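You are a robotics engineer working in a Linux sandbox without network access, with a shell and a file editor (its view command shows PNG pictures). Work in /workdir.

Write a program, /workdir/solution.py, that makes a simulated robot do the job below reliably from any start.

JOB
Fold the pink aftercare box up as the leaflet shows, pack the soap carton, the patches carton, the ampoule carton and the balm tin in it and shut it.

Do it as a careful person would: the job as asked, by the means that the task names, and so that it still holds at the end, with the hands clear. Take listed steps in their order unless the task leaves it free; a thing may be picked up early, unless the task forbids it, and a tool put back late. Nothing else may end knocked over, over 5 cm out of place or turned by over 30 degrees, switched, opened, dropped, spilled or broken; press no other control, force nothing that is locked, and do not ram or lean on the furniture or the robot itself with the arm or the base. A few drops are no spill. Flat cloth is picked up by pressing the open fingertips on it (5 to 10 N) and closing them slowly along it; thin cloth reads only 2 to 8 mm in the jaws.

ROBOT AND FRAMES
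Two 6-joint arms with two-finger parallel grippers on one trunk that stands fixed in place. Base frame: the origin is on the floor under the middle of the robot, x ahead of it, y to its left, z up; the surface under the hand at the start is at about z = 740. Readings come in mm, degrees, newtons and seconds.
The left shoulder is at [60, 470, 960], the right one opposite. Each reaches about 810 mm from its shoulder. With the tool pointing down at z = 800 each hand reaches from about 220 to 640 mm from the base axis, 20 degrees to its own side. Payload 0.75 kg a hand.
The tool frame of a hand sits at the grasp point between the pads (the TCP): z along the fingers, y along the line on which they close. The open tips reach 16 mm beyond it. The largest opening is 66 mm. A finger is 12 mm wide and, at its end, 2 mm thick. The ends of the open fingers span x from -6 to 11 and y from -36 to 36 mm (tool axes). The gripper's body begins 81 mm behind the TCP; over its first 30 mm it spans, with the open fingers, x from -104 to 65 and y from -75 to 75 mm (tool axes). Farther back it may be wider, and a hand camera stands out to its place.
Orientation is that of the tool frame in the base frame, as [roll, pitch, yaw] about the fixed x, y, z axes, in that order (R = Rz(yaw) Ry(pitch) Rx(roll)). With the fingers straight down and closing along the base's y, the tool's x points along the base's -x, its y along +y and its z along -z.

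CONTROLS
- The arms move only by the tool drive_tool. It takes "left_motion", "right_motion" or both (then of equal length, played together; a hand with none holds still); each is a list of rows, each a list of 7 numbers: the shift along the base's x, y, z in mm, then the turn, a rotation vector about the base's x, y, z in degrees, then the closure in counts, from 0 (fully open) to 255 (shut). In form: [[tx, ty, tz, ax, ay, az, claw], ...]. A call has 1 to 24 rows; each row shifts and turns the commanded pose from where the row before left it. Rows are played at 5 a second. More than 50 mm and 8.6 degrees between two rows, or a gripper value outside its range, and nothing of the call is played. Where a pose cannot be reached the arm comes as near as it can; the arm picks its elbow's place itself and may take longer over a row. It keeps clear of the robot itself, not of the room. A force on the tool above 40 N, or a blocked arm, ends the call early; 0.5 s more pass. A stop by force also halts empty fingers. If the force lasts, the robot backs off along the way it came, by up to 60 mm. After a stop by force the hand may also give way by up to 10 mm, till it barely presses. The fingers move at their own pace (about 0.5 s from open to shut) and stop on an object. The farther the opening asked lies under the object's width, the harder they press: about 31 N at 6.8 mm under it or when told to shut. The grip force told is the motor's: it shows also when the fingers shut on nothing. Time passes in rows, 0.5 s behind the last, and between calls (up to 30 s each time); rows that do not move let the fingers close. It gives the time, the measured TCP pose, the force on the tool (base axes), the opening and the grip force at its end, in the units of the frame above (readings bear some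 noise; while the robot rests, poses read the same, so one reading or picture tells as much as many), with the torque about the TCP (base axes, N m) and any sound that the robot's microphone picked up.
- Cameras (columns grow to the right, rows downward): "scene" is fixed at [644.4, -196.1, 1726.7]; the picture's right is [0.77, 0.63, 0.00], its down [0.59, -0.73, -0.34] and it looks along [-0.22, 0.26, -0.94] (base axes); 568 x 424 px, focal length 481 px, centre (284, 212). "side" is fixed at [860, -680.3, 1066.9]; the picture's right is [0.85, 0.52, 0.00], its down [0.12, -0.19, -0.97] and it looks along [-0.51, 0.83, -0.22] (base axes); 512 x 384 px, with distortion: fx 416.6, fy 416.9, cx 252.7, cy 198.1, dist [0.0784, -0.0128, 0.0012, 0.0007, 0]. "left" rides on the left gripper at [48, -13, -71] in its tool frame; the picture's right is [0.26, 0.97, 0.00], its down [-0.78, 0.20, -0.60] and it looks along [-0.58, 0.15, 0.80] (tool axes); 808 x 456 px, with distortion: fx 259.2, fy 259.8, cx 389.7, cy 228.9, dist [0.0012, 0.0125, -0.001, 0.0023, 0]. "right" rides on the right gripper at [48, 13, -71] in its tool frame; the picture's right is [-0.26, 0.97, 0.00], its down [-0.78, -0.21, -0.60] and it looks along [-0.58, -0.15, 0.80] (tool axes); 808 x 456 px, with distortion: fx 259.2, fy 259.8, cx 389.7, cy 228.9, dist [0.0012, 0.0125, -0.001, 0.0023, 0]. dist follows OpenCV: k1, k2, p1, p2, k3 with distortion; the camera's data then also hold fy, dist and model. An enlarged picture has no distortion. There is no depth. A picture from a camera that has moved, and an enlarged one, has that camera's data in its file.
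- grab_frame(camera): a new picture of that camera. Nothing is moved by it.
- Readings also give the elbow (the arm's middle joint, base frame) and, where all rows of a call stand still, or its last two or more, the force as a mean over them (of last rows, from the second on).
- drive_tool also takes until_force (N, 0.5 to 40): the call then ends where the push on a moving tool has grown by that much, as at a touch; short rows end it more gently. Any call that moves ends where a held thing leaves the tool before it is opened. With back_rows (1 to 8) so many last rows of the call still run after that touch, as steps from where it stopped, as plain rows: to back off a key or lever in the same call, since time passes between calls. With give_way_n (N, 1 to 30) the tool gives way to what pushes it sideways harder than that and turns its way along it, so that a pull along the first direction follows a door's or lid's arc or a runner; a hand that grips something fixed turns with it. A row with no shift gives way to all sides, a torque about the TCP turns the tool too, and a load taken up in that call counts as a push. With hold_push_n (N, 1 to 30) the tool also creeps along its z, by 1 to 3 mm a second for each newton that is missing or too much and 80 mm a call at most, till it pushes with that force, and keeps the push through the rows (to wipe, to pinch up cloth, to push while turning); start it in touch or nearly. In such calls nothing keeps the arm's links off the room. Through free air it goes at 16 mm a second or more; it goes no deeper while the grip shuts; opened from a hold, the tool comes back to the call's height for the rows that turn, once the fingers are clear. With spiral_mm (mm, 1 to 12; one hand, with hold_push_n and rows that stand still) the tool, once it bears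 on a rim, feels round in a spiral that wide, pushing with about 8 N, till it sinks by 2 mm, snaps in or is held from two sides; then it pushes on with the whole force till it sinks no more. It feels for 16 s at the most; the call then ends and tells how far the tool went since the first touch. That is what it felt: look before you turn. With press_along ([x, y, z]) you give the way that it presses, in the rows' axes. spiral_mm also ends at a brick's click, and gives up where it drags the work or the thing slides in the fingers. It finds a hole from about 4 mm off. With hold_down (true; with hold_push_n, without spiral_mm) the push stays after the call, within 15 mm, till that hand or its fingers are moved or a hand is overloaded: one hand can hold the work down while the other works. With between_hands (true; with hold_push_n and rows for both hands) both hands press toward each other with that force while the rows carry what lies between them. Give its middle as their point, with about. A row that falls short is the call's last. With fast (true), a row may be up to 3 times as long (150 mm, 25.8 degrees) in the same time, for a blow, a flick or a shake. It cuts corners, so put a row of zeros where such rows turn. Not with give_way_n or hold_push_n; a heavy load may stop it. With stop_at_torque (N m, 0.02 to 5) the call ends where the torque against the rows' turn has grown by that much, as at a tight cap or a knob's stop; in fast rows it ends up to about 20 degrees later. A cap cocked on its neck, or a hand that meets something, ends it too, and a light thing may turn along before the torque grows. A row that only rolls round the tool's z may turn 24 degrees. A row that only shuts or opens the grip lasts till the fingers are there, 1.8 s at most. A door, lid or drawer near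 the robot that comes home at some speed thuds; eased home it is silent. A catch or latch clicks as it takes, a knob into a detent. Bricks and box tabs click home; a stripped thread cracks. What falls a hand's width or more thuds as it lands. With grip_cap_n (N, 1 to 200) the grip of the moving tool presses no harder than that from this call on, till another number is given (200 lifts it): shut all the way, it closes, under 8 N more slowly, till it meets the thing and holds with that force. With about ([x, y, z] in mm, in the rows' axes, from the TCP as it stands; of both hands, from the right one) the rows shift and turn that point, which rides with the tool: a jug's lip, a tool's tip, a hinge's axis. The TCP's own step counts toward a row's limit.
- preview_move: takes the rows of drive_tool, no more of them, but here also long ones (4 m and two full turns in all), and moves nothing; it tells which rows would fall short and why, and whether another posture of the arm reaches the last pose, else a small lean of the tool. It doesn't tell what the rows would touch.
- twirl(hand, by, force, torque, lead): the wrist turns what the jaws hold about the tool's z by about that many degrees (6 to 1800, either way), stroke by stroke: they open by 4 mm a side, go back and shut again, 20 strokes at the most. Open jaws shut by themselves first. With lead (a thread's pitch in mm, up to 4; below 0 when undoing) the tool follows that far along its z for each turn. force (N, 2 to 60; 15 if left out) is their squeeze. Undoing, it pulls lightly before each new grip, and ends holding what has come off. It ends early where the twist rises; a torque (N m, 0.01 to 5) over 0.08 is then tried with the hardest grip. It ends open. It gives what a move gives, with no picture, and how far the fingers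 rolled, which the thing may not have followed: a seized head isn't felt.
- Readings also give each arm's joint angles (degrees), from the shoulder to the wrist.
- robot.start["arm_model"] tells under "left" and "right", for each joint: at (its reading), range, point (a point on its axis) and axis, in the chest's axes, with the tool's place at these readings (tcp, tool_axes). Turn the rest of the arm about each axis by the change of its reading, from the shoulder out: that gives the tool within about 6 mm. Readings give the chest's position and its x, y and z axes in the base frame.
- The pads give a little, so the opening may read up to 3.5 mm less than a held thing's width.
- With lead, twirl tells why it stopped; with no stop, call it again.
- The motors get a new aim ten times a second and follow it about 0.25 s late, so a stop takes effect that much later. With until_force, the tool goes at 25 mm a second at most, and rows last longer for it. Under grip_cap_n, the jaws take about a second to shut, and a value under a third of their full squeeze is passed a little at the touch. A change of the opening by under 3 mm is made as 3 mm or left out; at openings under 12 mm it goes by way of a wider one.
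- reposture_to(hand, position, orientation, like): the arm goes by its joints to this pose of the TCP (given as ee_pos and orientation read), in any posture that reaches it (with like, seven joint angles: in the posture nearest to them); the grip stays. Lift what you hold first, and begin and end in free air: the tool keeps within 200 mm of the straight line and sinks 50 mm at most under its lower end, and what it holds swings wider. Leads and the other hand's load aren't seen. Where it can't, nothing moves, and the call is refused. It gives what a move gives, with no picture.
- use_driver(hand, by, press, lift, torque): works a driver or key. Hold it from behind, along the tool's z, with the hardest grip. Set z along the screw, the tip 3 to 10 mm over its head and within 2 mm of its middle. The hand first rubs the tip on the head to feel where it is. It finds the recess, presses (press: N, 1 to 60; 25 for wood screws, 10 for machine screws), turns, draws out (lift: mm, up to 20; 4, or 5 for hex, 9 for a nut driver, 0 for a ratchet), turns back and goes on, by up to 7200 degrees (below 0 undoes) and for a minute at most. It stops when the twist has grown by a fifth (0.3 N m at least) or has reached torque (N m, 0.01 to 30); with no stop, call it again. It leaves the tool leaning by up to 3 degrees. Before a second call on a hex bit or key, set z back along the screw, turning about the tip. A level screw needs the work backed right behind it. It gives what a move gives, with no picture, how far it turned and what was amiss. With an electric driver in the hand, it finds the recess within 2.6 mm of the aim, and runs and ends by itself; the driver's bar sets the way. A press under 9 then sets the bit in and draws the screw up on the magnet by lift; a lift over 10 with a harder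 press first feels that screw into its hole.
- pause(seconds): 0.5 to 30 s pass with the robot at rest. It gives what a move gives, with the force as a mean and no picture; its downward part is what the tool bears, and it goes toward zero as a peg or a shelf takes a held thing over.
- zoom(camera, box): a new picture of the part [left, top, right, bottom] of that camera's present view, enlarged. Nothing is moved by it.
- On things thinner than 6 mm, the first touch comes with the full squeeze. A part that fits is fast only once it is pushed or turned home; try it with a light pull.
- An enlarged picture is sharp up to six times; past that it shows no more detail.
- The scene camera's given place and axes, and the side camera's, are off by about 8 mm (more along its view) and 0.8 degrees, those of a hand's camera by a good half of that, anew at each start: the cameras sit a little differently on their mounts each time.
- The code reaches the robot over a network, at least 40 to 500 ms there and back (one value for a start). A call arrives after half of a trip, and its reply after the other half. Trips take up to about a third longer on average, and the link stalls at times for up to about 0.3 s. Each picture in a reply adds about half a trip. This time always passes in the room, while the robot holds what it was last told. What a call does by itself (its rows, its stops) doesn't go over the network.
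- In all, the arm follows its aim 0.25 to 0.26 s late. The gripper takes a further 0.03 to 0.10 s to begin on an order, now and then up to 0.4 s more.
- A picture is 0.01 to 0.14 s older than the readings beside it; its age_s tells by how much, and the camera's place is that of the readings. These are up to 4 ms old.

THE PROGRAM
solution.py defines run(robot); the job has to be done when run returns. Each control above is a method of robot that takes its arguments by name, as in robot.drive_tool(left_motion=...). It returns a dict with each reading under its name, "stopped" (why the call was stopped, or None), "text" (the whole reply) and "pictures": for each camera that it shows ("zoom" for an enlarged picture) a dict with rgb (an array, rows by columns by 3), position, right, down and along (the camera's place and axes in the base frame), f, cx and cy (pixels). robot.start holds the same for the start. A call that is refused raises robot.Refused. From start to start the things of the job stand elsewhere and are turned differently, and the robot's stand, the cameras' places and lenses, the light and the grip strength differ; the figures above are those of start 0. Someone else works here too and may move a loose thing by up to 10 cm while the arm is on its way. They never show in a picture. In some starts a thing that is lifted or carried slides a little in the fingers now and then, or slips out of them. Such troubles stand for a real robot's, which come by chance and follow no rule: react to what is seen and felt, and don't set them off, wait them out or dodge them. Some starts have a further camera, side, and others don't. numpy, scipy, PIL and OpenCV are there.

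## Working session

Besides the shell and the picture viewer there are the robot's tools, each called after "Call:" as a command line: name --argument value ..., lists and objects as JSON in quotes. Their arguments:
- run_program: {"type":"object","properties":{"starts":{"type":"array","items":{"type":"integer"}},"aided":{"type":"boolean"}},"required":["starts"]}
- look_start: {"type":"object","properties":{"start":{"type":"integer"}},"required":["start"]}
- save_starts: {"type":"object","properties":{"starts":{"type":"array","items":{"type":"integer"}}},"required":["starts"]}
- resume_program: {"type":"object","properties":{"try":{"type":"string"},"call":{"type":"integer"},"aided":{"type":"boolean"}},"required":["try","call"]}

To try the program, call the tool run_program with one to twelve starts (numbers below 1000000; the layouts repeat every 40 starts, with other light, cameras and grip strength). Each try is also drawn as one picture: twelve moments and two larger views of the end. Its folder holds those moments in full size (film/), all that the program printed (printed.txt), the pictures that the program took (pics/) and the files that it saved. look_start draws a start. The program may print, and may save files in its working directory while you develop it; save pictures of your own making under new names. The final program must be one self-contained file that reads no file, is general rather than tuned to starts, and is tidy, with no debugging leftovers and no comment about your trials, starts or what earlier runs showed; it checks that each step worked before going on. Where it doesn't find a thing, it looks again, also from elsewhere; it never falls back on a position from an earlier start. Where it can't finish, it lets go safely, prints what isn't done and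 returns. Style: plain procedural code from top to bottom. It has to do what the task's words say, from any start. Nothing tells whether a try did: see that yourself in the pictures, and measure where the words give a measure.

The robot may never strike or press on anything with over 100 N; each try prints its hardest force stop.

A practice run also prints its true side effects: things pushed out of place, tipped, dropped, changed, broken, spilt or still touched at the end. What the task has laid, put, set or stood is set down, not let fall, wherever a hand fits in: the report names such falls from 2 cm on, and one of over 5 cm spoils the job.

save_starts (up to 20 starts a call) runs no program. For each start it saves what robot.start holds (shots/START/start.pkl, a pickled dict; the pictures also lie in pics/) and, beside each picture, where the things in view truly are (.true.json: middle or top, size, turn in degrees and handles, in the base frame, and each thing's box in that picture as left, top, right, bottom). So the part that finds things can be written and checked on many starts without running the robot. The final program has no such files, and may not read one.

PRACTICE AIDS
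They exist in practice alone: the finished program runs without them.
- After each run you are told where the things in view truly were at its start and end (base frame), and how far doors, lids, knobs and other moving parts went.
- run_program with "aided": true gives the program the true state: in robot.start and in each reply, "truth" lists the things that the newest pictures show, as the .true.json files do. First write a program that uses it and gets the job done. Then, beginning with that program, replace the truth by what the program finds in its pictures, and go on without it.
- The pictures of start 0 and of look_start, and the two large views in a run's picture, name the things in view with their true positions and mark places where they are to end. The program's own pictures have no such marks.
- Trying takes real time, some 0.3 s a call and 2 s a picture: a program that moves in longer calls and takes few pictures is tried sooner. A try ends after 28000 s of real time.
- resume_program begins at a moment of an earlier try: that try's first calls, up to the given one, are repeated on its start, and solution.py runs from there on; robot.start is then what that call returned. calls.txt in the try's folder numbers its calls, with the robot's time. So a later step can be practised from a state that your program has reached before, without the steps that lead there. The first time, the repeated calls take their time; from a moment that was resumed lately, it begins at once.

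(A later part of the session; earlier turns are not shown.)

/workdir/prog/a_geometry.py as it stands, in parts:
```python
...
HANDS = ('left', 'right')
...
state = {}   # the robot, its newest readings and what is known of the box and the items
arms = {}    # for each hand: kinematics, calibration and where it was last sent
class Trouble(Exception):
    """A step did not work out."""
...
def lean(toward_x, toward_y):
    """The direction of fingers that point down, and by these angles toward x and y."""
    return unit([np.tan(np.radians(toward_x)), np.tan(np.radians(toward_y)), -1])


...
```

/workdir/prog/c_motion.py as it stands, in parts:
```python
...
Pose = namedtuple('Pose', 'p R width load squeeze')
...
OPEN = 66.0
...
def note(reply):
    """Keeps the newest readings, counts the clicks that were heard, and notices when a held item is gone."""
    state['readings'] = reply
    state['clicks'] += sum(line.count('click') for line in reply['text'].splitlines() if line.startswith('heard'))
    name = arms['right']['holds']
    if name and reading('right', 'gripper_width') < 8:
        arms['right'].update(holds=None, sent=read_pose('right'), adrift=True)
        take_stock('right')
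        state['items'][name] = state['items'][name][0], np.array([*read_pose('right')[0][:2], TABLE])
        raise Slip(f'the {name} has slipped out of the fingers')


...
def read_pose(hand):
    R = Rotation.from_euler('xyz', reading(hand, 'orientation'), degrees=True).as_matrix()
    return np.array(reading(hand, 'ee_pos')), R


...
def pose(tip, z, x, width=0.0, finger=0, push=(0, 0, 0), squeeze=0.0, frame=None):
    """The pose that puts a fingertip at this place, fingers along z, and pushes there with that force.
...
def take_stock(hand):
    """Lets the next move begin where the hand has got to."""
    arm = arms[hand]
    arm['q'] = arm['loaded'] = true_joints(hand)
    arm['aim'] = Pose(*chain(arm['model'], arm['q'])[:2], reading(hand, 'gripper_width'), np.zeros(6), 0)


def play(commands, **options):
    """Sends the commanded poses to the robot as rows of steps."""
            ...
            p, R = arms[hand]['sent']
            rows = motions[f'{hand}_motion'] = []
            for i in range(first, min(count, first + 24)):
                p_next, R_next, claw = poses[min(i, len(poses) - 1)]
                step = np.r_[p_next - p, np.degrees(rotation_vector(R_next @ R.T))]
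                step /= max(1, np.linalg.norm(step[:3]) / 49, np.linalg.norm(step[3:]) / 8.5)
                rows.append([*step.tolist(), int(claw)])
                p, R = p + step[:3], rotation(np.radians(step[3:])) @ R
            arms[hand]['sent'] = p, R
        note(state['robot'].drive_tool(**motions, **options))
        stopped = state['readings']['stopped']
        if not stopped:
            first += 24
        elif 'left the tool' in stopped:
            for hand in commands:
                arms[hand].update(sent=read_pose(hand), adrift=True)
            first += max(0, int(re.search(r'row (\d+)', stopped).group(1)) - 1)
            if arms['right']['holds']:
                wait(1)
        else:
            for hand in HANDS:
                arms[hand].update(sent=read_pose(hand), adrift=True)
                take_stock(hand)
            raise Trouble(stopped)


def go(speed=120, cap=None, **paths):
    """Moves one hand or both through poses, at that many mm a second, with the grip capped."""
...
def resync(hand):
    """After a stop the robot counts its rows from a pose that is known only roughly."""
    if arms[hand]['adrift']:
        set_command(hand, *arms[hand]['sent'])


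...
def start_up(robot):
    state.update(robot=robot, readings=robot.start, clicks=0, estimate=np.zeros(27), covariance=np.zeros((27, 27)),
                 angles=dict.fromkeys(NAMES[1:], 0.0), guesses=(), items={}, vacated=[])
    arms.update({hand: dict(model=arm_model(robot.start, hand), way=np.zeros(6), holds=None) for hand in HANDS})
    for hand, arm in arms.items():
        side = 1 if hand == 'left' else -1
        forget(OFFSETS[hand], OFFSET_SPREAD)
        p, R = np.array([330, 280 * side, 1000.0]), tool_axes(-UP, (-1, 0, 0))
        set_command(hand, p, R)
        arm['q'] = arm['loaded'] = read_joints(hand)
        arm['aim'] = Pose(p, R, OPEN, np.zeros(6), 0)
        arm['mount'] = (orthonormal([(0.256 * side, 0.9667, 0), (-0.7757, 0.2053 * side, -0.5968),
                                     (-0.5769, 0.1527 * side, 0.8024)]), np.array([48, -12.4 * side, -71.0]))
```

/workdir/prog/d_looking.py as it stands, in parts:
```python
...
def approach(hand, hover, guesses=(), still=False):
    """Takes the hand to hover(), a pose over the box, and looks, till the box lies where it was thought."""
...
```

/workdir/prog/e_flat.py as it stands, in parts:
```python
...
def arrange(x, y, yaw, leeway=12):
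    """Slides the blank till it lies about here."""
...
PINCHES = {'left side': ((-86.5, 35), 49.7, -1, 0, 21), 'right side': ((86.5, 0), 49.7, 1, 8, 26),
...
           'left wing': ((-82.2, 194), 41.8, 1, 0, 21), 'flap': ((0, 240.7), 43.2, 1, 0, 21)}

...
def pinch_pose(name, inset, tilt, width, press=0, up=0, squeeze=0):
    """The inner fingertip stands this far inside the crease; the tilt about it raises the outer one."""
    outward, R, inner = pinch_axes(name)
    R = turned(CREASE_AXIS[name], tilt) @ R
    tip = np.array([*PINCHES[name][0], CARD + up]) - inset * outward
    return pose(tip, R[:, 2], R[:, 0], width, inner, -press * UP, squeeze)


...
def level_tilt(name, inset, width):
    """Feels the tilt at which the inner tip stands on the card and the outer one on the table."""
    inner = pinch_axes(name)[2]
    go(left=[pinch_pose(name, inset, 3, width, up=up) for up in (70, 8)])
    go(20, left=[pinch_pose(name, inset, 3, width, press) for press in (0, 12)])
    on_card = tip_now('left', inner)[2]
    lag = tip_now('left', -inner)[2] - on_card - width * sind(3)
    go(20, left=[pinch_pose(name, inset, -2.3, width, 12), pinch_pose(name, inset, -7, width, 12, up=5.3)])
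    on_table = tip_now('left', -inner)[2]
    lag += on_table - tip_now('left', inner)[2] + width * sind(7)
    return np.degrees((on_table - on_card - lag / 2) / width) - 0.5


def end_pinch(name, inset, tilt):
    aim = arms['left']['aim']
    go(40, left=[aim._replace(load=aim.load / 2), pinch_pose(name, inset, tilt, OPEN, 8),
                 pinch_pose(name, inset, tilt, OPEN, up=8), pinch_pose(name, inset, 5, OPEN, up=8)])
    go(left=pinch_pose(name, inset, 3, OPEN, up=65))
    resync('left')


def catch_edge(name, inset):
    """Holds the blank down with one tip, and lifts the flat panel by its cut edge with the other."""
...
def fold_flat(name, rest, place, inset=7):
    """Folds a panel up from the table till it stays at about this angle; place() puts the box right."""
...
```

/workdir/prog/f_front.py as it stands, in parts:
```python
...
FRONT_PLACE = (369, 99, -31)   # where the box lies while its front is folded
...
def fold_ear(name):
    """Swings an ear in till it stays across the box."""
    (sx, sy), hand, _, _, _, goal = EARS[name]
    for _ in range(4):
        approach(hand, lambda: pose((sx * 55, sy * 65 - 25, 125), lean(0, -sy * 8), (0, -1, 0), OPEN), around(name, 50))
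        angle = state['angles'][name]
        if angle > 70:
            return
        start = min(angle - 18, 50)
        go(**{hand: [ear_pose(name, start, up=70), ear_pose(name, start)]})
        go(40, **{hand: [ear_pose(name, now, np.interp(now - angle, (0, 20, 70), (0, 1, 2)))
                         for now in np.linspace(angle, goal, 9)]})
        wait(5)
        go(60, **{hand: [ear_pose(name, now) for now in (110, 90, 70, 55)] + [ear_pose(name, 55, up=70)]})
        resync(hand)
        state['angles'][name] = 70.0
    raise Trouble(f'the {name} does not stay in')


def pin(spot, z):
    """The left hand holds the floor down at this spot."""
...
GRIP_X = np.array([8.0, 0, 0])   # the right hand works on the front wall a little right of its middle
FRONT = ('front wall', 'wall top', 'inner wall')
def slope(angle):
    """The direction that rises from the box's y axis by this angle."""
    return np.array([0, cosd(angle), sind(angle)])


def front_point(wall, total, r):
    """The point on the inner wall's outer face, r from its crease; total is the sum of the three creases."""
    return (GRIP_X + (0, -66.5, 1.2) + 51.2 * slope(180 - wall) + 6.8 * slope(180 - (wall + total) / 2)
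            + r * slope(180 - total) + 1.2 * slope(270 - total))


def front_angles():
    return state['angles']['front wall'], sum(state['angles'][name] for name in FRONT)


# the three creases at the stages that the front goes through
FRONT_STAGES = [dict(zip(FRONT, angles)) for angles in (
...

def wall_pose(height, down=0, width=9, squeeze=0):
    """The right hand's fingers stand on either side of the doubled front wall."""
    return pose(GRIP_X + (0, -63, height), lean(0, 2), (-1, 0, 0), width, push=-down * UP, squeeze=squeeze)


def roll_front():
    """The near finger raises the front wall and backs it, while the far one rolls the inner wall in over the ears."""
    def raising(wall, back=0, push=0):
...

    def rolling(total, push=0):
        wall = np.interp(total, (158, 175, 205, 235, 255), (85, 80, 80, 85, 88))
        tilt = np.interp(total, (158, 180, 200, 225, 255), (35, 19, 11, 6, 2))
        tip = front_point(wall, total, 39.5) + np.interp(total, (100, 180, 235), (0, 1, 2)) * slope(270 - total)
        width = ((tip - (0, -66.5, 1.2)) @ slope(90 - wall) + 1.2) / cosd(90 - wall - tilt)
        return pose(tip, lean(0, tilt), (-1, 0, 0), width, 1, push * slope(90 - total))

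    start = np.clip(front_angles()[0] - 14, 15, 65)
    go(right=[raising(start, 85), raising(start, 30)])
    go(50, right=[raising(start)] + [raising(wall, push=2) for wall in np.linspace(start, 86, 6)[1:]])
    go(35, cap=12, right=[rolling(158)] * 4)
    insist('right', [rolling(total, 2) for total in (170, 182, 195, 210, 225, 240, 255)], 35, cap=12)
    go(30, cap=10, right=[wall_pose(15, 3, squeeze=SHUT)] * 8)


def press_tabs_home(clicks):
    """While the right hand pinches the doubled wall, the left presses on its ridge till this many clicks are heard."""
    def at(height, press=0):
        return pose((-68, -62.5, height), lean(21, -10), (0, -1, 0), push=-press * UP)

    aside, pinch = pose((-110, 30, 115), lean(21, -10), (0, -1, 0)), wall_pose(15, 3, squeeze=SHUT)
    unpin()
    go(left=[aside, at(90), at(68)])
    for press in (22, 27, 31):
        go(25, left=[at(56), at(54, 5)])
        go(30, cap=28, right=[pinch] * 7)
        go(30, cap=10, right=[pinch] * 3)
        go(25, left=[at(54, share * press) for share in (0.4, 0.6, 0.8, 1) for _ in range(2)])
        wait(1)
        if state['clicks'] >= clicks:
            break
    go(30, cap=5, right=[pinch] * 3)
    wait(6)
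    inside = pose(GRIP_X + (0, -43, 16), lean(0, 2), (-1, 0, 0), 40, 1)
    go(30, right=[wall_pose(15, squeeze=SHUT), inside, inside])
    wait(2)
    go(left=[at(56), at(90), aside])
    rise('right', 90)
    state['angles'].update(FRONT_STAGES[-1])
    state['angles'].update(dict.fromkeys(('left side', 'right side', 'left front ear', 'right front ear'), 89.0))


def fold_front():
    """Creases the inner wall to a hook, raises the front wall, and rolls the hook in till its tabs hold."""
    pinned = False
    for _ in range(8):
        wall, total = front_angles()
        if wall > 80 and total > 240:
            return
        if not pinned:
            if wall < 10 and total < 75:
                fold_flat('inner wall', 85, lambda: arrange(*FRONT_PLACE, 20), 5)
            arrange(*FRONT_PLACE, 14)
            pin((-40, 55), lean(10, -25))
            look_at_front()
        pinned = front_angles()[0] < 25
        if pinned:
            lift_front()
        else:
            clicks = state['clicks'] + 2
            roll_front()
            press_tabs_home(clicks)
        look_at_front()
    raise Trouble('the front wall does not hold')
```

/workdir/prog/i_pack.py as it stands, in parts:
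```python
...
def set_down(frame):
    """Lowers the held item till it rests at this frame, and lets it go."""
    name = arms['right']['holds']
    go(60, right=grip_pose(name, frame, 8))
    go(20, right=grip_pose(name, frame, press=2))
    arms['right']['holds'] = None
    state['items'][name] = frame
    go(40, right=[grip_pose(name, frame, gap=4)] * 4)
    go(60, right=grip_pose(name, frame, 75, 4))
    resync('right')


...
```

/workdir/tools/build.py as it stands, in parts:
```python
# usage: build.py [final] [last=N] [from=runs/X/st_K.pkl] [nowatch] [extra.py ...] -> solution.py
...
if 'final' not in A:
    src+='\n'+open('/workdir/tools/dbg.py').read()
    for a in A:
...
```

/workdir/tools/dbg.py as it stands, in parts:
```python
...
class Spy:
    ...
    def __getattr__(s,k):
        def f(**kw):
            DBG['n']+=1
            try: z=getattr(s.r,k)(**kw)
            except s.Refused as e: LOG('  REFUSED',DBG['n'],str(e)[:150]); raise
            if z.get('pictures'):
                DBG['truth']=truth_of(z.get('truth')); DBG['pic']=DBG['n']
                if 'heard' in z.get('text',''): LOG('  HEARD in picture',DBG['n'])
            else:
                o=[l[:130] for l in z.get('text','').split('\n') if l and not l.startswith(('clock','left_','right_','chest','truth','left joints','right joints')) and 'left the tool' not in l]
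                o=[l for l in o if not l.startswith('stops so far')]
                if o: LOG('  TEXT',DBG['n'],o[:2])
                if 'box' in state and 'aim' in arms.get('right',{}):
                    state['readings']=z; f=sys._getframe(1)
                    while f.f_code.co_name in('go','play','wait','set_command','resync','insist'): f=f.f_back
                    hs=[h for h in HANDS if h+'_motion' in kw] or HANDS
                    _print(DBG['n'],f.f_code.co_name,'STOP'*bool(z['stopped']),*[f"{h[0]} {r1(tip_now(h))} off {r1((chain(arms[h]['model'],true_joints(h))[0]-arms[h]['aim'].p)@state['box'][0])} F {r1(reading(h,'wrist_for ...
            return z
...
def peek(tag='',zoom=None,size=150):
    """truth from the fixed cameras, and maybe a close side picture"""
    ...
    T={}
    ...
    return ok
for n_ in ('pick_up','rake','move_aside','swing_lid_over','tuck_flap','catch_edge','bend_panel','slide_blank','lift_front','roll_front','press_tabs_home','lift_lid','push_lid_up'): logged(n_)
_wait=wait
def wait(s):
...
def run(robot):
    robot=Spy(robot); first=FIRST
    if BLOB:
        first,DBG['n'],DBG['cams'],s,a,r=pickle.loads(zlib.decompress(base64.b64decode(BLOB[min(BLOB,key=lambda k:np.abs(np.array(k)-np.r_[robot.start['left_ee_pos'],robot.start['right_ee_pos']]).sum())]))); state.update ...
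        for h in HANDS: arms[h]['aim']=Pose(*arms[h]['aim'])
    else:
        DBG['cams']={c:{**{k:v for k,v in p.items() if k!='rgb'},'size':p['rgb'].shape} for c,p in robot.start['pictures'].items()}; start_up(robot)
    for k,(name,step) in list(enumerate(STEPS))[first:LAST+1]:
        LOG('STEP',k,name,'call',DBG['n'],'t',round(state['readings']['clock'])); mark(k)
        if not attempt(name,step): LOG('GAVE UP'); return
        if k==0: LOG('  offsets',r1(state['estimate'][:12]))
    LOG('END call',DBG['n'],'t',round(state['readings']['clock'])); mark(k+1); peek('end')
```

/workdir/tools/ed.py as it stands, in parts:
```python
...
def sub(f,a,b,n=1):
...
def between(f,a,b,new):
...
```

```bash
cd /workdir; cut -c1-170 runs/060_start12/log.txt | head -44; grep -E 'lift_front|roll_front' runs/060_start12/trace.txt | cut -c1-120 | head -40
```

```text
STEP 4 roll the front wall in call 278 t 544
 look 281 fold_flat l   96/0.99/0.8 [375.0, 99.0, -32.0] err [3.0, -6.0, -1.0] nudge 0.2 wt=-0(0) iw=-0(-0)
   ~ catch_edge 289 iw19 wt33 rfe80 lfe80 rs72 ls72 [372.0, 104.0, -31.0, 0.0]
   catch_edge 291 inner wall 5 -> True 
 look 294 fold_flat l   91/0.98/0.9 [376.0, 100.0, -32.0] err [4.0, -5.0, -1.0] nudge 0.2 wt=12(14) iw=9(5)
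   ~ bend_panel 302 iw25 wt41 rfe80 lfe80 rs72 ls72 [373.0, 105.0, -31.0, 0.0]
   bend_panel 304 inner wall 9.9 94.0 ->  
 look 307 fold_flat l   94/0.99/1.1 [378.0, 106.0, -33.0] err [2.0, -3.0, -1.0] nudge 0.3 wt=16(19) iw=12(10)
   ~ bend_panel 316 iw54 wt48 lfe80 rfe80 ls72 rs72 [376.0, 109.0, -32.0, 0.0]
   bend_panel 319 inner wall 12.9 99.9 ->  
 look 322 fold_flat l   98/0.97/1.6 [392.0, 117.0, -32.0] err [5.0, -4.0, -1.0] nudge 0.1 wt=26(25) iw=22(29)
 look 325 slide_blank l   105/1.00/1.2 [389.0, 116.0, -32.0] err [2.0, -5.0, -1.0] nudge 0.0 
   slide_blank 330 ->  
 look 333 arrange l   106/1.00/1.2 [371.0, 102.0, -31.0] err [2.0, -5.0, -1.0] nudge 0.1 iw=22(29)
 look 337 fold_flat l   92/0.98/1.5 [374.0, 102.0, -31.0] err [5.0, -5.0, -1.0] nudge 0.1 wt=28(25) iw=24(29)
   ~ bend_panel 345 iw81 wt56 rfe79 lfe80 rs72 ls72 [369.0, 107.0, -30.0, 0.0]
   bend_panel 347 inner wall 25.7 124.6 ->  
 look 350 fold_flat l   99/1.00/1.2 [373.0, 102.0, -31.0] err [3.0, -5.0, -1.0] nudge 0.1 wt=41(31) iw=35(45)
   ~ bend_panel 357 iw92 wt68 rfe84 lfe84 rs72 ls72 [370.0, 107.0, -30.0, 0.0]
   bend_panel 359 inner wall 37.1 144.7 ->  
 look 362 fold_flat l   103/0.99/1.1 [374.0, 103.0, -31.0] err [3.0, -5.0, -1.0] nudge 0.2 wt=50(38) iw=42(53)
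 look 365 pin l   159/0.99/0.8 [372.0, 101.0, -31.0] err [1.0, -7.0, -1.0] nudge 0.0 
 look 370 fold_front r   110/0.96/1.2 [375.0, 102.0, -31.0] err [3.0, -5.0, -1.0] nudge 0.1 fw=-0(nan) wt=49(38) iw=42(53)
   ~ lift_front 376 iw10 wt27 fw61 ls72 rfe80 lfe80 [374.0, 107.0, -30.0, 0.0]
   lift_front 377 ->  
 look 380 fold_front r   129/0.96/1.1 [377.0, 103.0, -30.0] err [3.0, -4.0, -0.0] nudge 0.0 fw=34(33) wt=35(33) iw=27(29)
   roll_front 401 ->  
  TEXT 404 ['left hand out of reach, approached as far as the arm can: row 9 (row 9: the arm would meet the other arm; short by 9.0 mm and 0.0 ']
  TEXT 410 ['left hand out of reach, approached as far as the arm can: row 4 (row 4: the arm would meet the other arm; short by 4.0 mm and 1.0 ']
  TEXT 415 ['left hand out of reach, approached as far as the arm can: row 7 (row 7: the arm would meet the other arm; short by 3.0 mm and 0.0 ']
   ~ press_tabs_home 422 wt43 fw38 iw32 rfe80 lfe80 ls73 rs73 [389.0, 142.0, -30.0, 6.0]
   ~ press_tabs_home 425 iw40 wt42 rfe79 fw28 lfe80 ls73 rs73 [383.0, 161.0, -30.0, 0.0]
  TEXT 426 ['left hand out of reach, approached as far as the arm can: row 6 (row 6: the arm would meet the other arm; short by 3.0 mm and 0.0 ']
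   press_tabs_home 428 2 ->  
 look 431 fold_front r FAILED wide 69/0.66/1.9 [377.0, 103.0, -30.0] err [-6.0, -58.0, -0.0] nudge 0.0 ls=89(73) rs=86(73) lfe=89(80) rfe=89(79) fw=95(32) wt=84(38) iw=96
 look 435 find_box r   158/0.81/2.7 [374.0, 135.0, -30.0] err [-9.0, -26.0, -0.0] nudge 0.4 ls=86(73) rs=88(73) lfe=89(80) rfe=89(79) fw=49(32) wt=48(38) iw=42(36)
 look 438 fold_front r  direct 102/0.80/2.5 [379.0, 149.0, -30.0] err [-4.0, -12.0, -0.0] nudge 0.3 ls=86(73) rs=88(73) lfe=89(80) rfe=89(79) fw=43(32) wt=45(38) iw=55(36
 look 441 slide_blank l   119/0.82/1.0 [396.0, 150.0, -30.0] err [13.0, -11.0, 0.0] nudge 1.1 rs=84(73) lfe=89(80) rfe=89(79) fw=43(32) wt=45(38) iw=55(36)
   slide_blank 446 ->  
 look 449 arrange l   129/0.94/1.0 [372.0, 97.0, -36.0] err [9.0, -10.0, 0.0] nudge 0.8 ls=86(73) rs=81(73) lfe=89(80) rfe=88(79) wt=45(38) iw=55(36)
 look 453 pin l FAILED wide 138/0.59/0.4 [372.0, 97.0, -36.0] err [9.0, -10.0, 0.0] nudge 0.0 ls=86(73) lfe=89(80) wt=44(38) iw=52(36)
 look 458 find_box l FAILED wide 156/0.70/1.0 [372.0, 97.0, -36.0] err [9.0, -10.0, 0.0] nudge 0.0 ls=86(73) lfe=89(80) rfe=87(79) iw=52(36)
  TEXT 459 ['left hand out of reach, approached as far as the arm can: row 11 (row 11: the arm is stretched; short by 12.0 mm and 5.0 degrees)']
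 look 461 find_box l FAILED wide 88/0.54/1.0 [372.0, 97.0, -36.0] err [9.0, -10.0, 0.0] nudge 0.0 ls=86(73) rs=79(73) lfe=89(80) rfe=88(79) iw=52(36)
371 lift_front  r [6.5, -116.3, 74.2] off [-1.3, 6.8, -4.4] F [-1.0, -9.0, 1.0] w 36.0/36 g 0.1
372 lift_front  r [7.2, -117.7, 29.2] off [-0.7, 5.2, -4.4] F [0.0, 1.0, 2.0] w 36.0/36 g 0.0
373 lift_front  r [7.2, -120.9, 27.7] off [-0.7, 2.3, -5.9] F [1.0, 1.0, 8.0] w 2.2/3 g 17.7
374 lift_front  r [9.6, -85.3, 74.9] off [1.7, 2.0, -5.9] F [1.0, -18.0, -0.0] w 3.2/3 g 16.8
375 lift_front  l [-43.3, 51.6, 4.6] off [-1.8, -0.4, 0.2] F [0.0, 1.0, 24.0] w 0.0/0 g 0.3 r [9.6, -84.9, 75.1] off [1.
377 lift_front  r [8.4, -95.6, 101.4] off [0.6, 5.6, -4.7] F [1.0, 0.0, -4.0] w 43.8/44 g 0.2
381 roll_front  r [7.4, -93.3, 54.6] off [-0.5, 6.3, -4.1] F [-1.0, -6.0, 2.0] w 65.8/66 g 0.0
382 roll_front  r [8.5, -39.5, 58.0] off [0.5, 4.5, -6.7] F [1.0, -13.0, 2.0] w 66.0/66 g 0.5
383 roll_front  r [8.4, -48.8, 54.3] off [0.4, 3.1, -6.0] F [-0.0, 1.0, -0.0] w 60.0/49 g 9.1
384 roll_front  r [7.9, -46.0, 53.4] off [0.0, 7.1, -2.2] F [1.0, -8.0, 4.0] w 57.6/48 g 9.3
385 roll_front  r [8.2, -51.0, 53.6] off [0.3, 7.0, -3.6] F [-1.0, 8.0, 0.0] w 56.2/48 g 7.8
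386 roll_front  r [8.2, -53.2, 50.9] off [0.5, 6.6, -2.5] F [1.0, -10.0, 5.0] w 53.2/46 g 5.9
387 roll_front  r [8.0, -49.9, 49.5] off [0.5, 9.6, 3.4] F [1.0, -9.0, 8.0] w 52.4/44 g 9.9
388 roll_front  r [8.2, -51.0, 48.9] off [0.7, 10.5, 7.0] F [-0.0, 6.0, 11.0] w 52.2/44 g 10.4
389 roll_front  r [8.0, -53.1, 45.0] off [0.7, 9.7, 6.9] F [-0.0, 2.0, 11.0] w 52.0/44 g 9.8
390 roll_front STOP r [7.7, -60.1, 21.8] off [0.5, 3.2, -6.9] F [1.0, -2.0, 1.0] w 39.4/40 g 0.9
391 roll_front STOP r [8.5, -61.8, 23.0] off [1.2, 1.6, -5.7] F [0.0, -12.0, 2.0] w 39.4/40 g 0.7
392 roll_front  r [8.4, -60.5, 23.2] off [1.2, 2.4, -5.5] F [0.0, 12.0, -3.0] w 39.4/40 g 0.2
393 roll_front  r [8.0, -57.1, 34.2] off [1.1, 0.6, -2.9] F [0.0, -6.0, -2.0] w 39.6/40 g 0.8
394 roll_front  r [8.6, -54.0, 40.6] off [1.7, 0.9, 2.8] F [1.0, -15.0, -2.0] w 40.2/40 g 2.9
395 roll_front  r [9.0, -51.5, 39.6] off [2.6, 2.7, 5.6] F [2.0, -15.0, 0.0] w 40.2/40 g 3.2
396 roll_front STOP r [7.9, -51.6, 32.7] off [2.3, 3.8, 9.4] F [-1.0, -1.0, -0.0] w 35.6/34 g 0.1
397 roll_front  r [7.6, -53.2, 33.4] off [2.0, 2.2, 10.2] F [1.0, -11.0, 0.0] w 35.6/34 g 1.0
398 roll_front  r [7.6, -52.8, 30.6] off [1.8, 2.6, 11.5] F [0.0, -12.0, 2.0] w 35.6/34 g 0.2
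399 roll_front  r [7.6, -53.0, 24.2] off [1.5, 4.4, 14.1] F [-1.0, -13.0, 1.0] w 27.6/28 g 0.2
400 roll_front  r [7.4, -56.6, 18.5] off [1.1, 5.0, 15.8] F [0.0, -8.0, 2.0] w 19.6/20 g 0.2
401 roll_front  r [7.5, -59.1, 26.6] off [-0.4, 3.6, 11.6] F [-1.0, 9.0, -0.0] w 10.6/9 g 8.3
486 roll_front  r [9.2, -95.6, 68.1] off [1.3, 0.3, 1.3] F [1.0, -4.0, 2.0] w 65.6/66 g 0.0
487 roll_front  r [7.7, -43.6, 66.6] off [-0.2, 0.2, 1.6] F [1.0, -11.0, 2.0] w 66.0/66 g 1.2
488 roll_front  r [8.6, -53.1, 60.9] off [0.6, -1.5, 0.4] F [-0.0, 3.0, -0.0] w 56.8/49 g 9.8
489 roll_front  r [8.4, -49.9, 57.8] off [0.5, 3.0, 2.0] F [0.0, -4.0, 4.0] w 55.6/48 g 9.8
490 roll_front  r [8.3, -49.4, 56.0] off [0.7, 5.7, 6.9] F [1.0, -4.0, 6.0] w 54.2/46 g 9.6
491 roll_front  r [8.6, -50.8, 55.9] off [1.2, 6.7, 10.6] F [-1.0, 4.0, 10.0] w 54.0/46 g 9.6
492 roll_front  r [8.3, -51.1, 54.8] off [1.3, 7.6, 13.2] F [0.0, 4.0, 14.0] w 54.0/46 g 10.5
493 roll_front  r [8.4, -51.0, 54.2] off [1.6, 8.8, 15.6] F [0.0, -0.0, 14.0] w 54.0/46 g 10.3
494 roll_front STOP r [7.6, -64.1, 24.5] off [1.1, -2.6, -4.4] F [-0.0, -3.0, 1.0] w 44.2/44 g 0.0
495 roll_front  r [7.8, -62.6, 25.2] off [1.4, -1.1, -3.8] F [0.0, -3.0, -3.0] w 43.2/44 g 0.5
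496 roll_front  r [7.2, -54.4, 41.9] off [0.6, 0.3, 0.2] F [1.0, -9.0, -2.0] w 43.6/44 g 1.2
497 roll_front STOP r [6.2, -50.5, 42.9] off [-0.9, 3.1, 8.4] F [-2.0, 7.0, 1.0] w 39.4/40 g 1.8
498 roll_front  r [6.5, -53.0, 43.5] off [-0.6, 0.8, 9.0] F [1.0, -11.0, -1.0] w 39.2/40 g 0.5
```

```bash
cd /workdir && grep -E 'STOP| r \[' runs/060_start12/trace.txt | sed -E 's/ l \[[^r]*( r |$)/ r /' | cut -c1-100 | head -32; grep -E ' r \[' runs/059_start12/trace.txt | sed -E 's/ l \[[^r]*( r |$)/ r /' | cut -c1-90 | awk 'NR%9==0' | head -20
```

```text
280 look  r [158.6, -349.6, 242.1] off [-1.9, 2.4, -1.9] F [2.0, 6.0, 1.0] w 65.6/66 g 0.0
288 catch_edge  r [157.1, -345.3, 242.1] off [-1.9, 2.4, -1.9] F [1.0, 5.0, 0.0] w 65.6/66 g 0.1
293 look  r [157.1, -345.3, 242.1] off [-1.9, 2.4, -1.9] F [4.0, 5.0, 1.0] w 65.6/66 g 0.0
301 bend_panel  r [158.1, -345.7, 242.1] off [-1.9, 2.4, -1.9] F [2.0, 5.0, 1.0] w 65.6/66 g 0.0
306 look  r [158.2, -345.8, 242.2] off [-1.9, 2.3, -1.8] F [1.0, 5.0, 1.0] w 65.6/66 g 0.2
313 bend_panel STOP r 
315 bend_panel  r [162.2, -351.1, 242.1] off [-1.9, 2.3, -1.9] F [0.0, 0.0, -0.0] w 65.6/66 g 0.1
319 end_pinch  r [162.2, -351.1, 242.1] off [-1.9, 2.3, -1.9] F [0.0, -0.0, -0.0] w 65.6/66 g 0.0
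321 look  r [162.2, -351.1, 242.1] off [-1.9, 2.3, -1.9] F [1.0, 1.0, -1.0] w 65.6/66 g 0.0
324 look  r [151.8, -369.5, 242.1] off [-1.9, 2.3, -1.9] F [1.0, 0.0, -0.0] w 65.6/66 g 0.0
326 travel  r [17.8, -4.6, 92.1] off [-2.4, 5.5, -2.6] F [-0.0, -12.0, 1.0] w 0.0/0 g 23.4
327 slide_blank  r [18.5, -5.7, 11.8] off [-1.8, 4.3, -5.0] F [-0.0, -1.0, 2.0] w 0.0/0 g 23.5
328 slide_blank  r [17.7, -2.6, 3.8] off [-2.5, 7.4, -1.0] F [0.0, 1.0, 15.0] w 0.0/0 g 23.6
329 slide_blank  r [9.1, -31.5, 3.4] off [-3.2, 3.1, -0.8] F [2.0, 4.0, 9.0] w 0.0/0 g 22.8
330 slide_blank  r [22.3, -3.5, 89.9] off [1.9, 6.5, -4.3] F [-0.0, 1.0, -4.0] w 0.0/0 g 23.4
332 look  r [22.5, -3.7, 90.3] off [2.1, 6.4, -3.9] F [-1.0, 0.0, -4.0] w 0.0/0 g 23.4
334 travel  r [157.1, -344.1, 240.1] off [-2.2, 6.0, -3.9] F [2.0, 5.0, -0.0] w 66.0/66 g 0.0
336 look  r [156.9, -345.3, 239.4] off [-2.4, 4.8, -4.6] F [2.0, 6.0, 1.0] w 66.0/66 g 0.1
344 bend_panel  r [154.5, -346.5, 239.4] off [-2.4, 4.8, -4.6] F [2.0, 6.0, 0.0] w 66.0/66 g 0.1
349 look  r [154.5, -346.5, 239.4] off [-2.4, 4.8, -4.6] F [2.0, 6.0, 1.0] w 66.0/66 g 0.0
356 bend_panel  r [155.7, -346.0, 239.4] off [-2.4, 4.7, -4.6] F [2.0, 6.0, 0.0] w 66.0/66 g 0.1
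361 look  r [155.7, -346.0, 239.4] off [-2.4, 4.7, -4.6] F [2.0, 6.0, 0.0] w 66.0/66 g 0.0
364 look  r [154.7, -347.7, 239.4] off [-2.4, 4.7, -4.6] F [2.0, 5.0, 1.0] w 66.0/66 g 0.1
368 travel  r [5.9, -108.3, 130.1] off [-2.1, 6.9, -4.9] F [0.0, -8.0, 0.0] w 66.0/66 g 0.1
369 look  r [5.8, -107.1, 130.5] off [-2.1, 8.1, -4.5] F [-0.0, -8.0, 0.0] w 66.0/66 g 0.1
371 lift_front  r [6.5, -116.3, 74.2] off [-1.3, 6.8, -4.4] F [-1.0, -9.0, 1.0] w 36.0/36 g 0.1
372 lift_front  r [7.2, -117.7, 29.2] off [-0.7, 5.2, -4.4] F [0.0, 1.0, 2.0] w 36.0/36 g 0.0
373 lift_front  r [7.2, -120.9, 27.7] off [-0.7, 2.3, -5.9] F [1.0, 1.0, 8.0] w 2.2/3 g 17.7
374 lift_front  r [9.6, -85.3, 74.9] off [1.7, 2.0, -5.9] F [1.0, -18.0, -0.0] w 3.2/3 g 16.8
375 lift_front  r [9.6, -84.9, 75.1] off [1.7, 2.4, -5.6] F [1.0, -16.0, -0.0] w 3.0/3 g 16.7
377 lift_front  r [8.4, -95.6, 101.4] off [0.6, 5.6, -4.7] F [1.0, 0.0, -4.0] w 43.8/44 g 0.2
378 travel  r [9.9, -110.3, 129.8] off [1.9, 5.0, -5.2] F [1.0, 10.0, -1.0] w 65.8/66 g 0.1
23 calibrate  r [162.4, -411.7, 236.8] off [-0.7, 0.2, -7.3] F [3.0, 5.0, 1.0] w 66.0/66 g
37 travel  r [-29.1, -149.2, 152.2] off [-0.7, -1.2, -0.7] F [-1.0, 8.0, -1.0] w 66.0/66 g
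50 slide_blank  r [38.8, -96.3, 14.8] off [-1.3, -1.3, -0.5] F [-0.0, 2.0, 2.0] w 0.0/0 g 
63 slide_blank  r [41.4, -96.5, 2.6] off [-2.3, -1.7, -1.0] F [-2.0, 3.0, 14.0] w 0.0/0 g 
105 bend_panel  r [167.0, -409.8, 246.1] off [-1.9, -3.2, 2.0] F [2.0, 5.0, 1.0] w 66.0/66
132 slide_blank  r [42.3, -94.9, 92.9] off [2.2, 0.1, -0.6] F [-0.0, 2.0, -4.0] w 0.0/0 g 
189 end_pinch  r [172.2, -407.0, 244.8] off [-0.9, -0.2, 0.8] F [-0.0, 0.0, 0.0] w 66.0/66
206 look  r [46.8, -88.4, 93.4] off [-1.9, 5.8, -0.0] F [-0.0, 4.0, -4.0] w 0.0/0 g 25.3
228 bend_panel  r [196.0, -391.4, 243.3] off [-3.5, 1.1, -0.7] F [3.0, 6.0, 0.0] w 66.0/66
248 travel  r [163.6, -348.0, 241.7] off [-1.8, 1.6, -2.3] F [2.0, 6.0, 0.0] w 66.0/66 g 0
263 look  r [57.8, -86.3, 124.3] off [2.6, 3.7, -0.8] F [0.0, -10.0, -0.0] w 66.0/66 g 0.0
276 travel  r [159.2, -348.6, 242.6] off [-1.3, 3.4, -1.4] F [2.0, 5.0, 1.0] w 65.6/66 g 0
303 raise_front  r [6.9, -25.3, 87.4] off [-1.0, 4.1, -0.4] F [1.0, -12.0, 2.0] w 49.6/50 
314 roll_front  r [8.3, -83.7, 75.6] off [-1.6, 3.3, -0.8] F [-0.0, -10.0, 2.0] w 65.6/66 
325 travel  r [150.3, -349.5, 243.5] off [-3.4, 1.6, -0.5] F [1.0, 5.0, 0.0] w 65.8/66 g 0
344 look  r [140.2, -175.2, 142.6] off [0.4, 0.9, -3.5] F [3.0, 8.0, -1.0] w 65.8/66 g 0.1
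355 roll_front  r [7.7, -70.5, 66.7] off [-1.4, 3.2, 1.5] F [-0.0, -10.0, 4.0] w 66.0/66 g
378 rise  r [9.4, -96.6, 57.0] off [-0.3, 15.5, -80.4] F [2.0, 8.0, 5.0] w 66.0/66 g 0.2
```

```bash
cd /workdir
python3 - <<'EOF'
exec(open('/workdir/tools/ed.py').read())
between('c_motion.py',"        stopped = state['readings']['stopped']\n","def go(",'''        stopped = state['readings']['stopped']
        if not stopped:
            first += 24
            continue
        # a stop makes the measured pose the commanded one, for both hands
        for hand in HANDS:
            arms[hand].update(sent=read_pose(hand), adrift=True)
        if 'left the tool' not in stopped:
            raise Trouble(stopped)
        first += max(0, int(re.search(r'row (\\d+)', stopped).group(1)) - 1)
        for hand in set(HANDS) - set(commands):
            play({hand: [arms[hand]['last']]})
        if arms['right']['holds']:
            wait(1)


''')
sub('c_motion.py',"            arms[hand]['sent'] = p, R\n        note(","            arms[hand].update(sent=(p, R), last=(p_next, R_next, claw))\n        note(")
sub('c_motion.py',"""        arms['right'].update(holds=None, sent=read_pose('right'), adrift=True)
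        take_stock('right')
""","""        arms['right']['holds'] = None
        for hand in HANDS:
            arms[hand].update(sent=read_pose(hand), adrift=True)
            take_stock(hand)
""")
sub('c_motion.py',"        arm['aim'] = Pose(p, R, OPEN, np.zeros(6), 0)\n","        arm.update(aim=Pose(p, R, OPEN, np.zeros(6), 0), last=(p, R, 0))\n")
sub('c_motion.py',"""    arm = arms[hand]
    start, (end, miss)""","""    resync(hand)
    arm = arms[hand]
    start, (end, miss)""")
sub('e_flat.py',"'inner wall': ((0, -121.5), 51.5, -1, 0, 20), 'right wing': ((82.2, 194), 41.8, 1, 8, 26),\n           'left wing': ((-82.2, 194), 41.8, 1, 0, 21), 'flap'",
 "'inner wall': ((0, -121.5), 51.5, -1, 0, 20), 'front wall': ((0, -66.5), 57.5, -1, 0, 20),\n           'right wing': ((82.2, 194), 41.8, 1, 8, 26), 'left wing': ((-82.2, 194), 41.8, 1, 0, 21),\n           'flap'")
sub('e_flat.py',"    go(left=[pinch_pose(name, inset, 3, width, up=up) for up in (70, 8)])\n","    go(left=[pinch_pose(name, inset - out, 3, width, up=up) for up, out in ((70, 9), (40, 9), (8, 0))])\n")
sub('e_flat.py',"go(left=pinch_pose(name, inset, 3, OPEN, up=65))","go(left=pinch_pose(name, inset, 3, OPEN, up=80))")
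between('f_front.py',"# the three creases at the stages","def wall_pose(",'''def front_stage(creases, sides=76, ears=80):
    return dict(zip(FRONT, creases)) | {'left side': sides, 'right side': sides, 'left front ear': ears, 'right front ear': ears}


# how the front may stand after it has been rolled: in its place, or sprung back
ROLLED_IN = front_stage((90, 84, 96), 89, 89)
FRONT_STAGES = [front_stage((wall, hook / 2, hook / 2)) for wall in (25, 38, 50) for hook in (65, 90, 115)] + [
    front_stage((65, 55, 65)), front_stage((78, 70, 90), 85, 85), ROLLED_IN]


def look_at_front(guesses=()):
    approach('right', lambda: pose((8, -115, 135), lean(0, 12), (-1, 0, 0), OPEN), guesses)


''')
sub('f_front.py',"""    def raising(wall, back=0, push=0):
        tip = GRIP_X + (0, -66.5, 1.2) + 45 * slope(180 - wall) + 1.2 * slope(270 - wall) - back * lean(0, 35)
        return pose(tip, lean(0, 35), (-1, 0, 0), OPEN, -1, push * slope(90 - wall))
""","""    def raising(wall):
        tip = GRIP_X + (0, -66.5, 1.2) + 45 * slope(180 - wall) + 1.2 * slope(270 - wall)
        return pose(tip, fingers, (-1, 0, 0), OPEN, -1, 2 * slope(90 - wall))
""")
between('f_front.py',"    start = np.clip(front_angles()[0] - 14, 15, 65)","    go(35, cap=12, right=[rolling(158)]",'''    start, fingers = front_angles(), lean(0, 35)
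    corner, edge = front_point(*start, 0), front_point(*start, 48.5)
    astride = (corner + edge) / 2 + ((corner - edge) @ fingers / 2 + 18) * fingers
    state['guesses'] = FRONT_STAGES
    go(right=[pose(astride - back * fingers, fingers, (-1, 0, 0), OPEN) for back in (95, 50)])
    go(50, right=[pose(astride, fingers, (-1, 0, 0), OPEN)] + [raising(wall) for wall in np.linspace(start[0] - 8, 86, 7)])
''')
sub('f_front.py',"""    state['angles'].update(FRONT_STAGES[-1])
    state['angles'].update(dict.fromkeys(('left side', 'right side', 'left front ear', 'right front ear'), 89.0))
""","""    state['angles'].update(ROLLED_IN)
""")
between('f_front.py',"def fold_front():",None,'''def fold_front():
    """Creases the inner wall to a hook, raises the front wall, and rolls the hook in till its tabs hold."""
    place = partial(arrange, *FRONT_PLACE, 20)
    for _ in range(4):
        wall, total = front_angles()
        if wall > 80 and total > 240:
            return
        if wall < 12:
            fold_flat('inner wall', 90, place, 5)
            fold_flat('front wall', 17, place, 2)
        arrange(*FRONT_PLACE, 16)
        pin((-40, 55), lean(10, -25))
        look_at_front()
        clicks = state['clicks'] + 2
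        roll_front()
        press_tabs_home(clicks)
        look_at_front(FRONT_STAGES)
    raise Trouble('the front wall does not hold')
''')
sub('tools/dbg.py',"'lift_front',","")
sub('tools/dbg.py',"        for h in HANDS: arms[h]['aim']=Pose(*arms[h]['aim'])","        for h in HANDS: arms[h]['aim']=Pose(*arms[h]['aim']); arms[h].setdefault('last',(*arms[h]['sent'],0))")
EOF
cat > exp/peekroll.py <<'EOF'
_go=go
def go(*a,**k):
    _go(*a,**k); f=sys._getframe(1)
    if f.f_code.co_name=='insist': f=f.f_back
    if f.f_code.co_name=='roll_front': peek('roll',(0,-60,40),110)
EOF
sed -i "s/'resync','insist')/'resync','insist','go')/" tools/dbg.py
LOOKS=1 python3 tools/dry.py 2>&1 | grep -vE 'look (slide|arrange)' | sed -n '/front ears/,/front wall in/p' | cut -c1-900 | tail -7; python3 tools/build.py from=runs/059_start4/st_4.pkl from=runs/059_start12/st_4.pkl last=4 exp/peekroll.py
```

```text
   look look_at_panel l 121 [0.5, 0.4, 0.7, 0.4, 0.4, 0.2] wall top:3.8 inner wall:4.1
   look look_at_panel l 109 [0.8, 0.5, 0.8, 0.4, 0.4, 0.3] front wall:4.3
   look look_at_panel l 112 [0.8, 0.4, 0.6, 0.4, 0.4, 0.3] front wall:3.6
   look pin l 166 [0.8, 0.7, 1.3, 0.4, 0.4, 0.2] 
   look look_at_front r 170 [1.0, 0.5, 1.1, 0.4, 0.7, 0.2] 
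   look look_at_front r 124 [1.7, 0.6, 2.0, 0.5, 0.6, 0.3] front wall:1.6 wall top:6.0 inner wall:6.0 left side:6.0 right side:1.9 left front ear:6.0 right front ear:1.7
roll the front wall in 288 roll_front<fold_front r pitch=9 | press_tabs_home<fold_front l hands=13 | press_tabs_home<fold_front r hands=17
from=runs/059_start4/st_4.pkl resume at call 251
from=runs/059_start12/st_4.pkl resume at call 278
```

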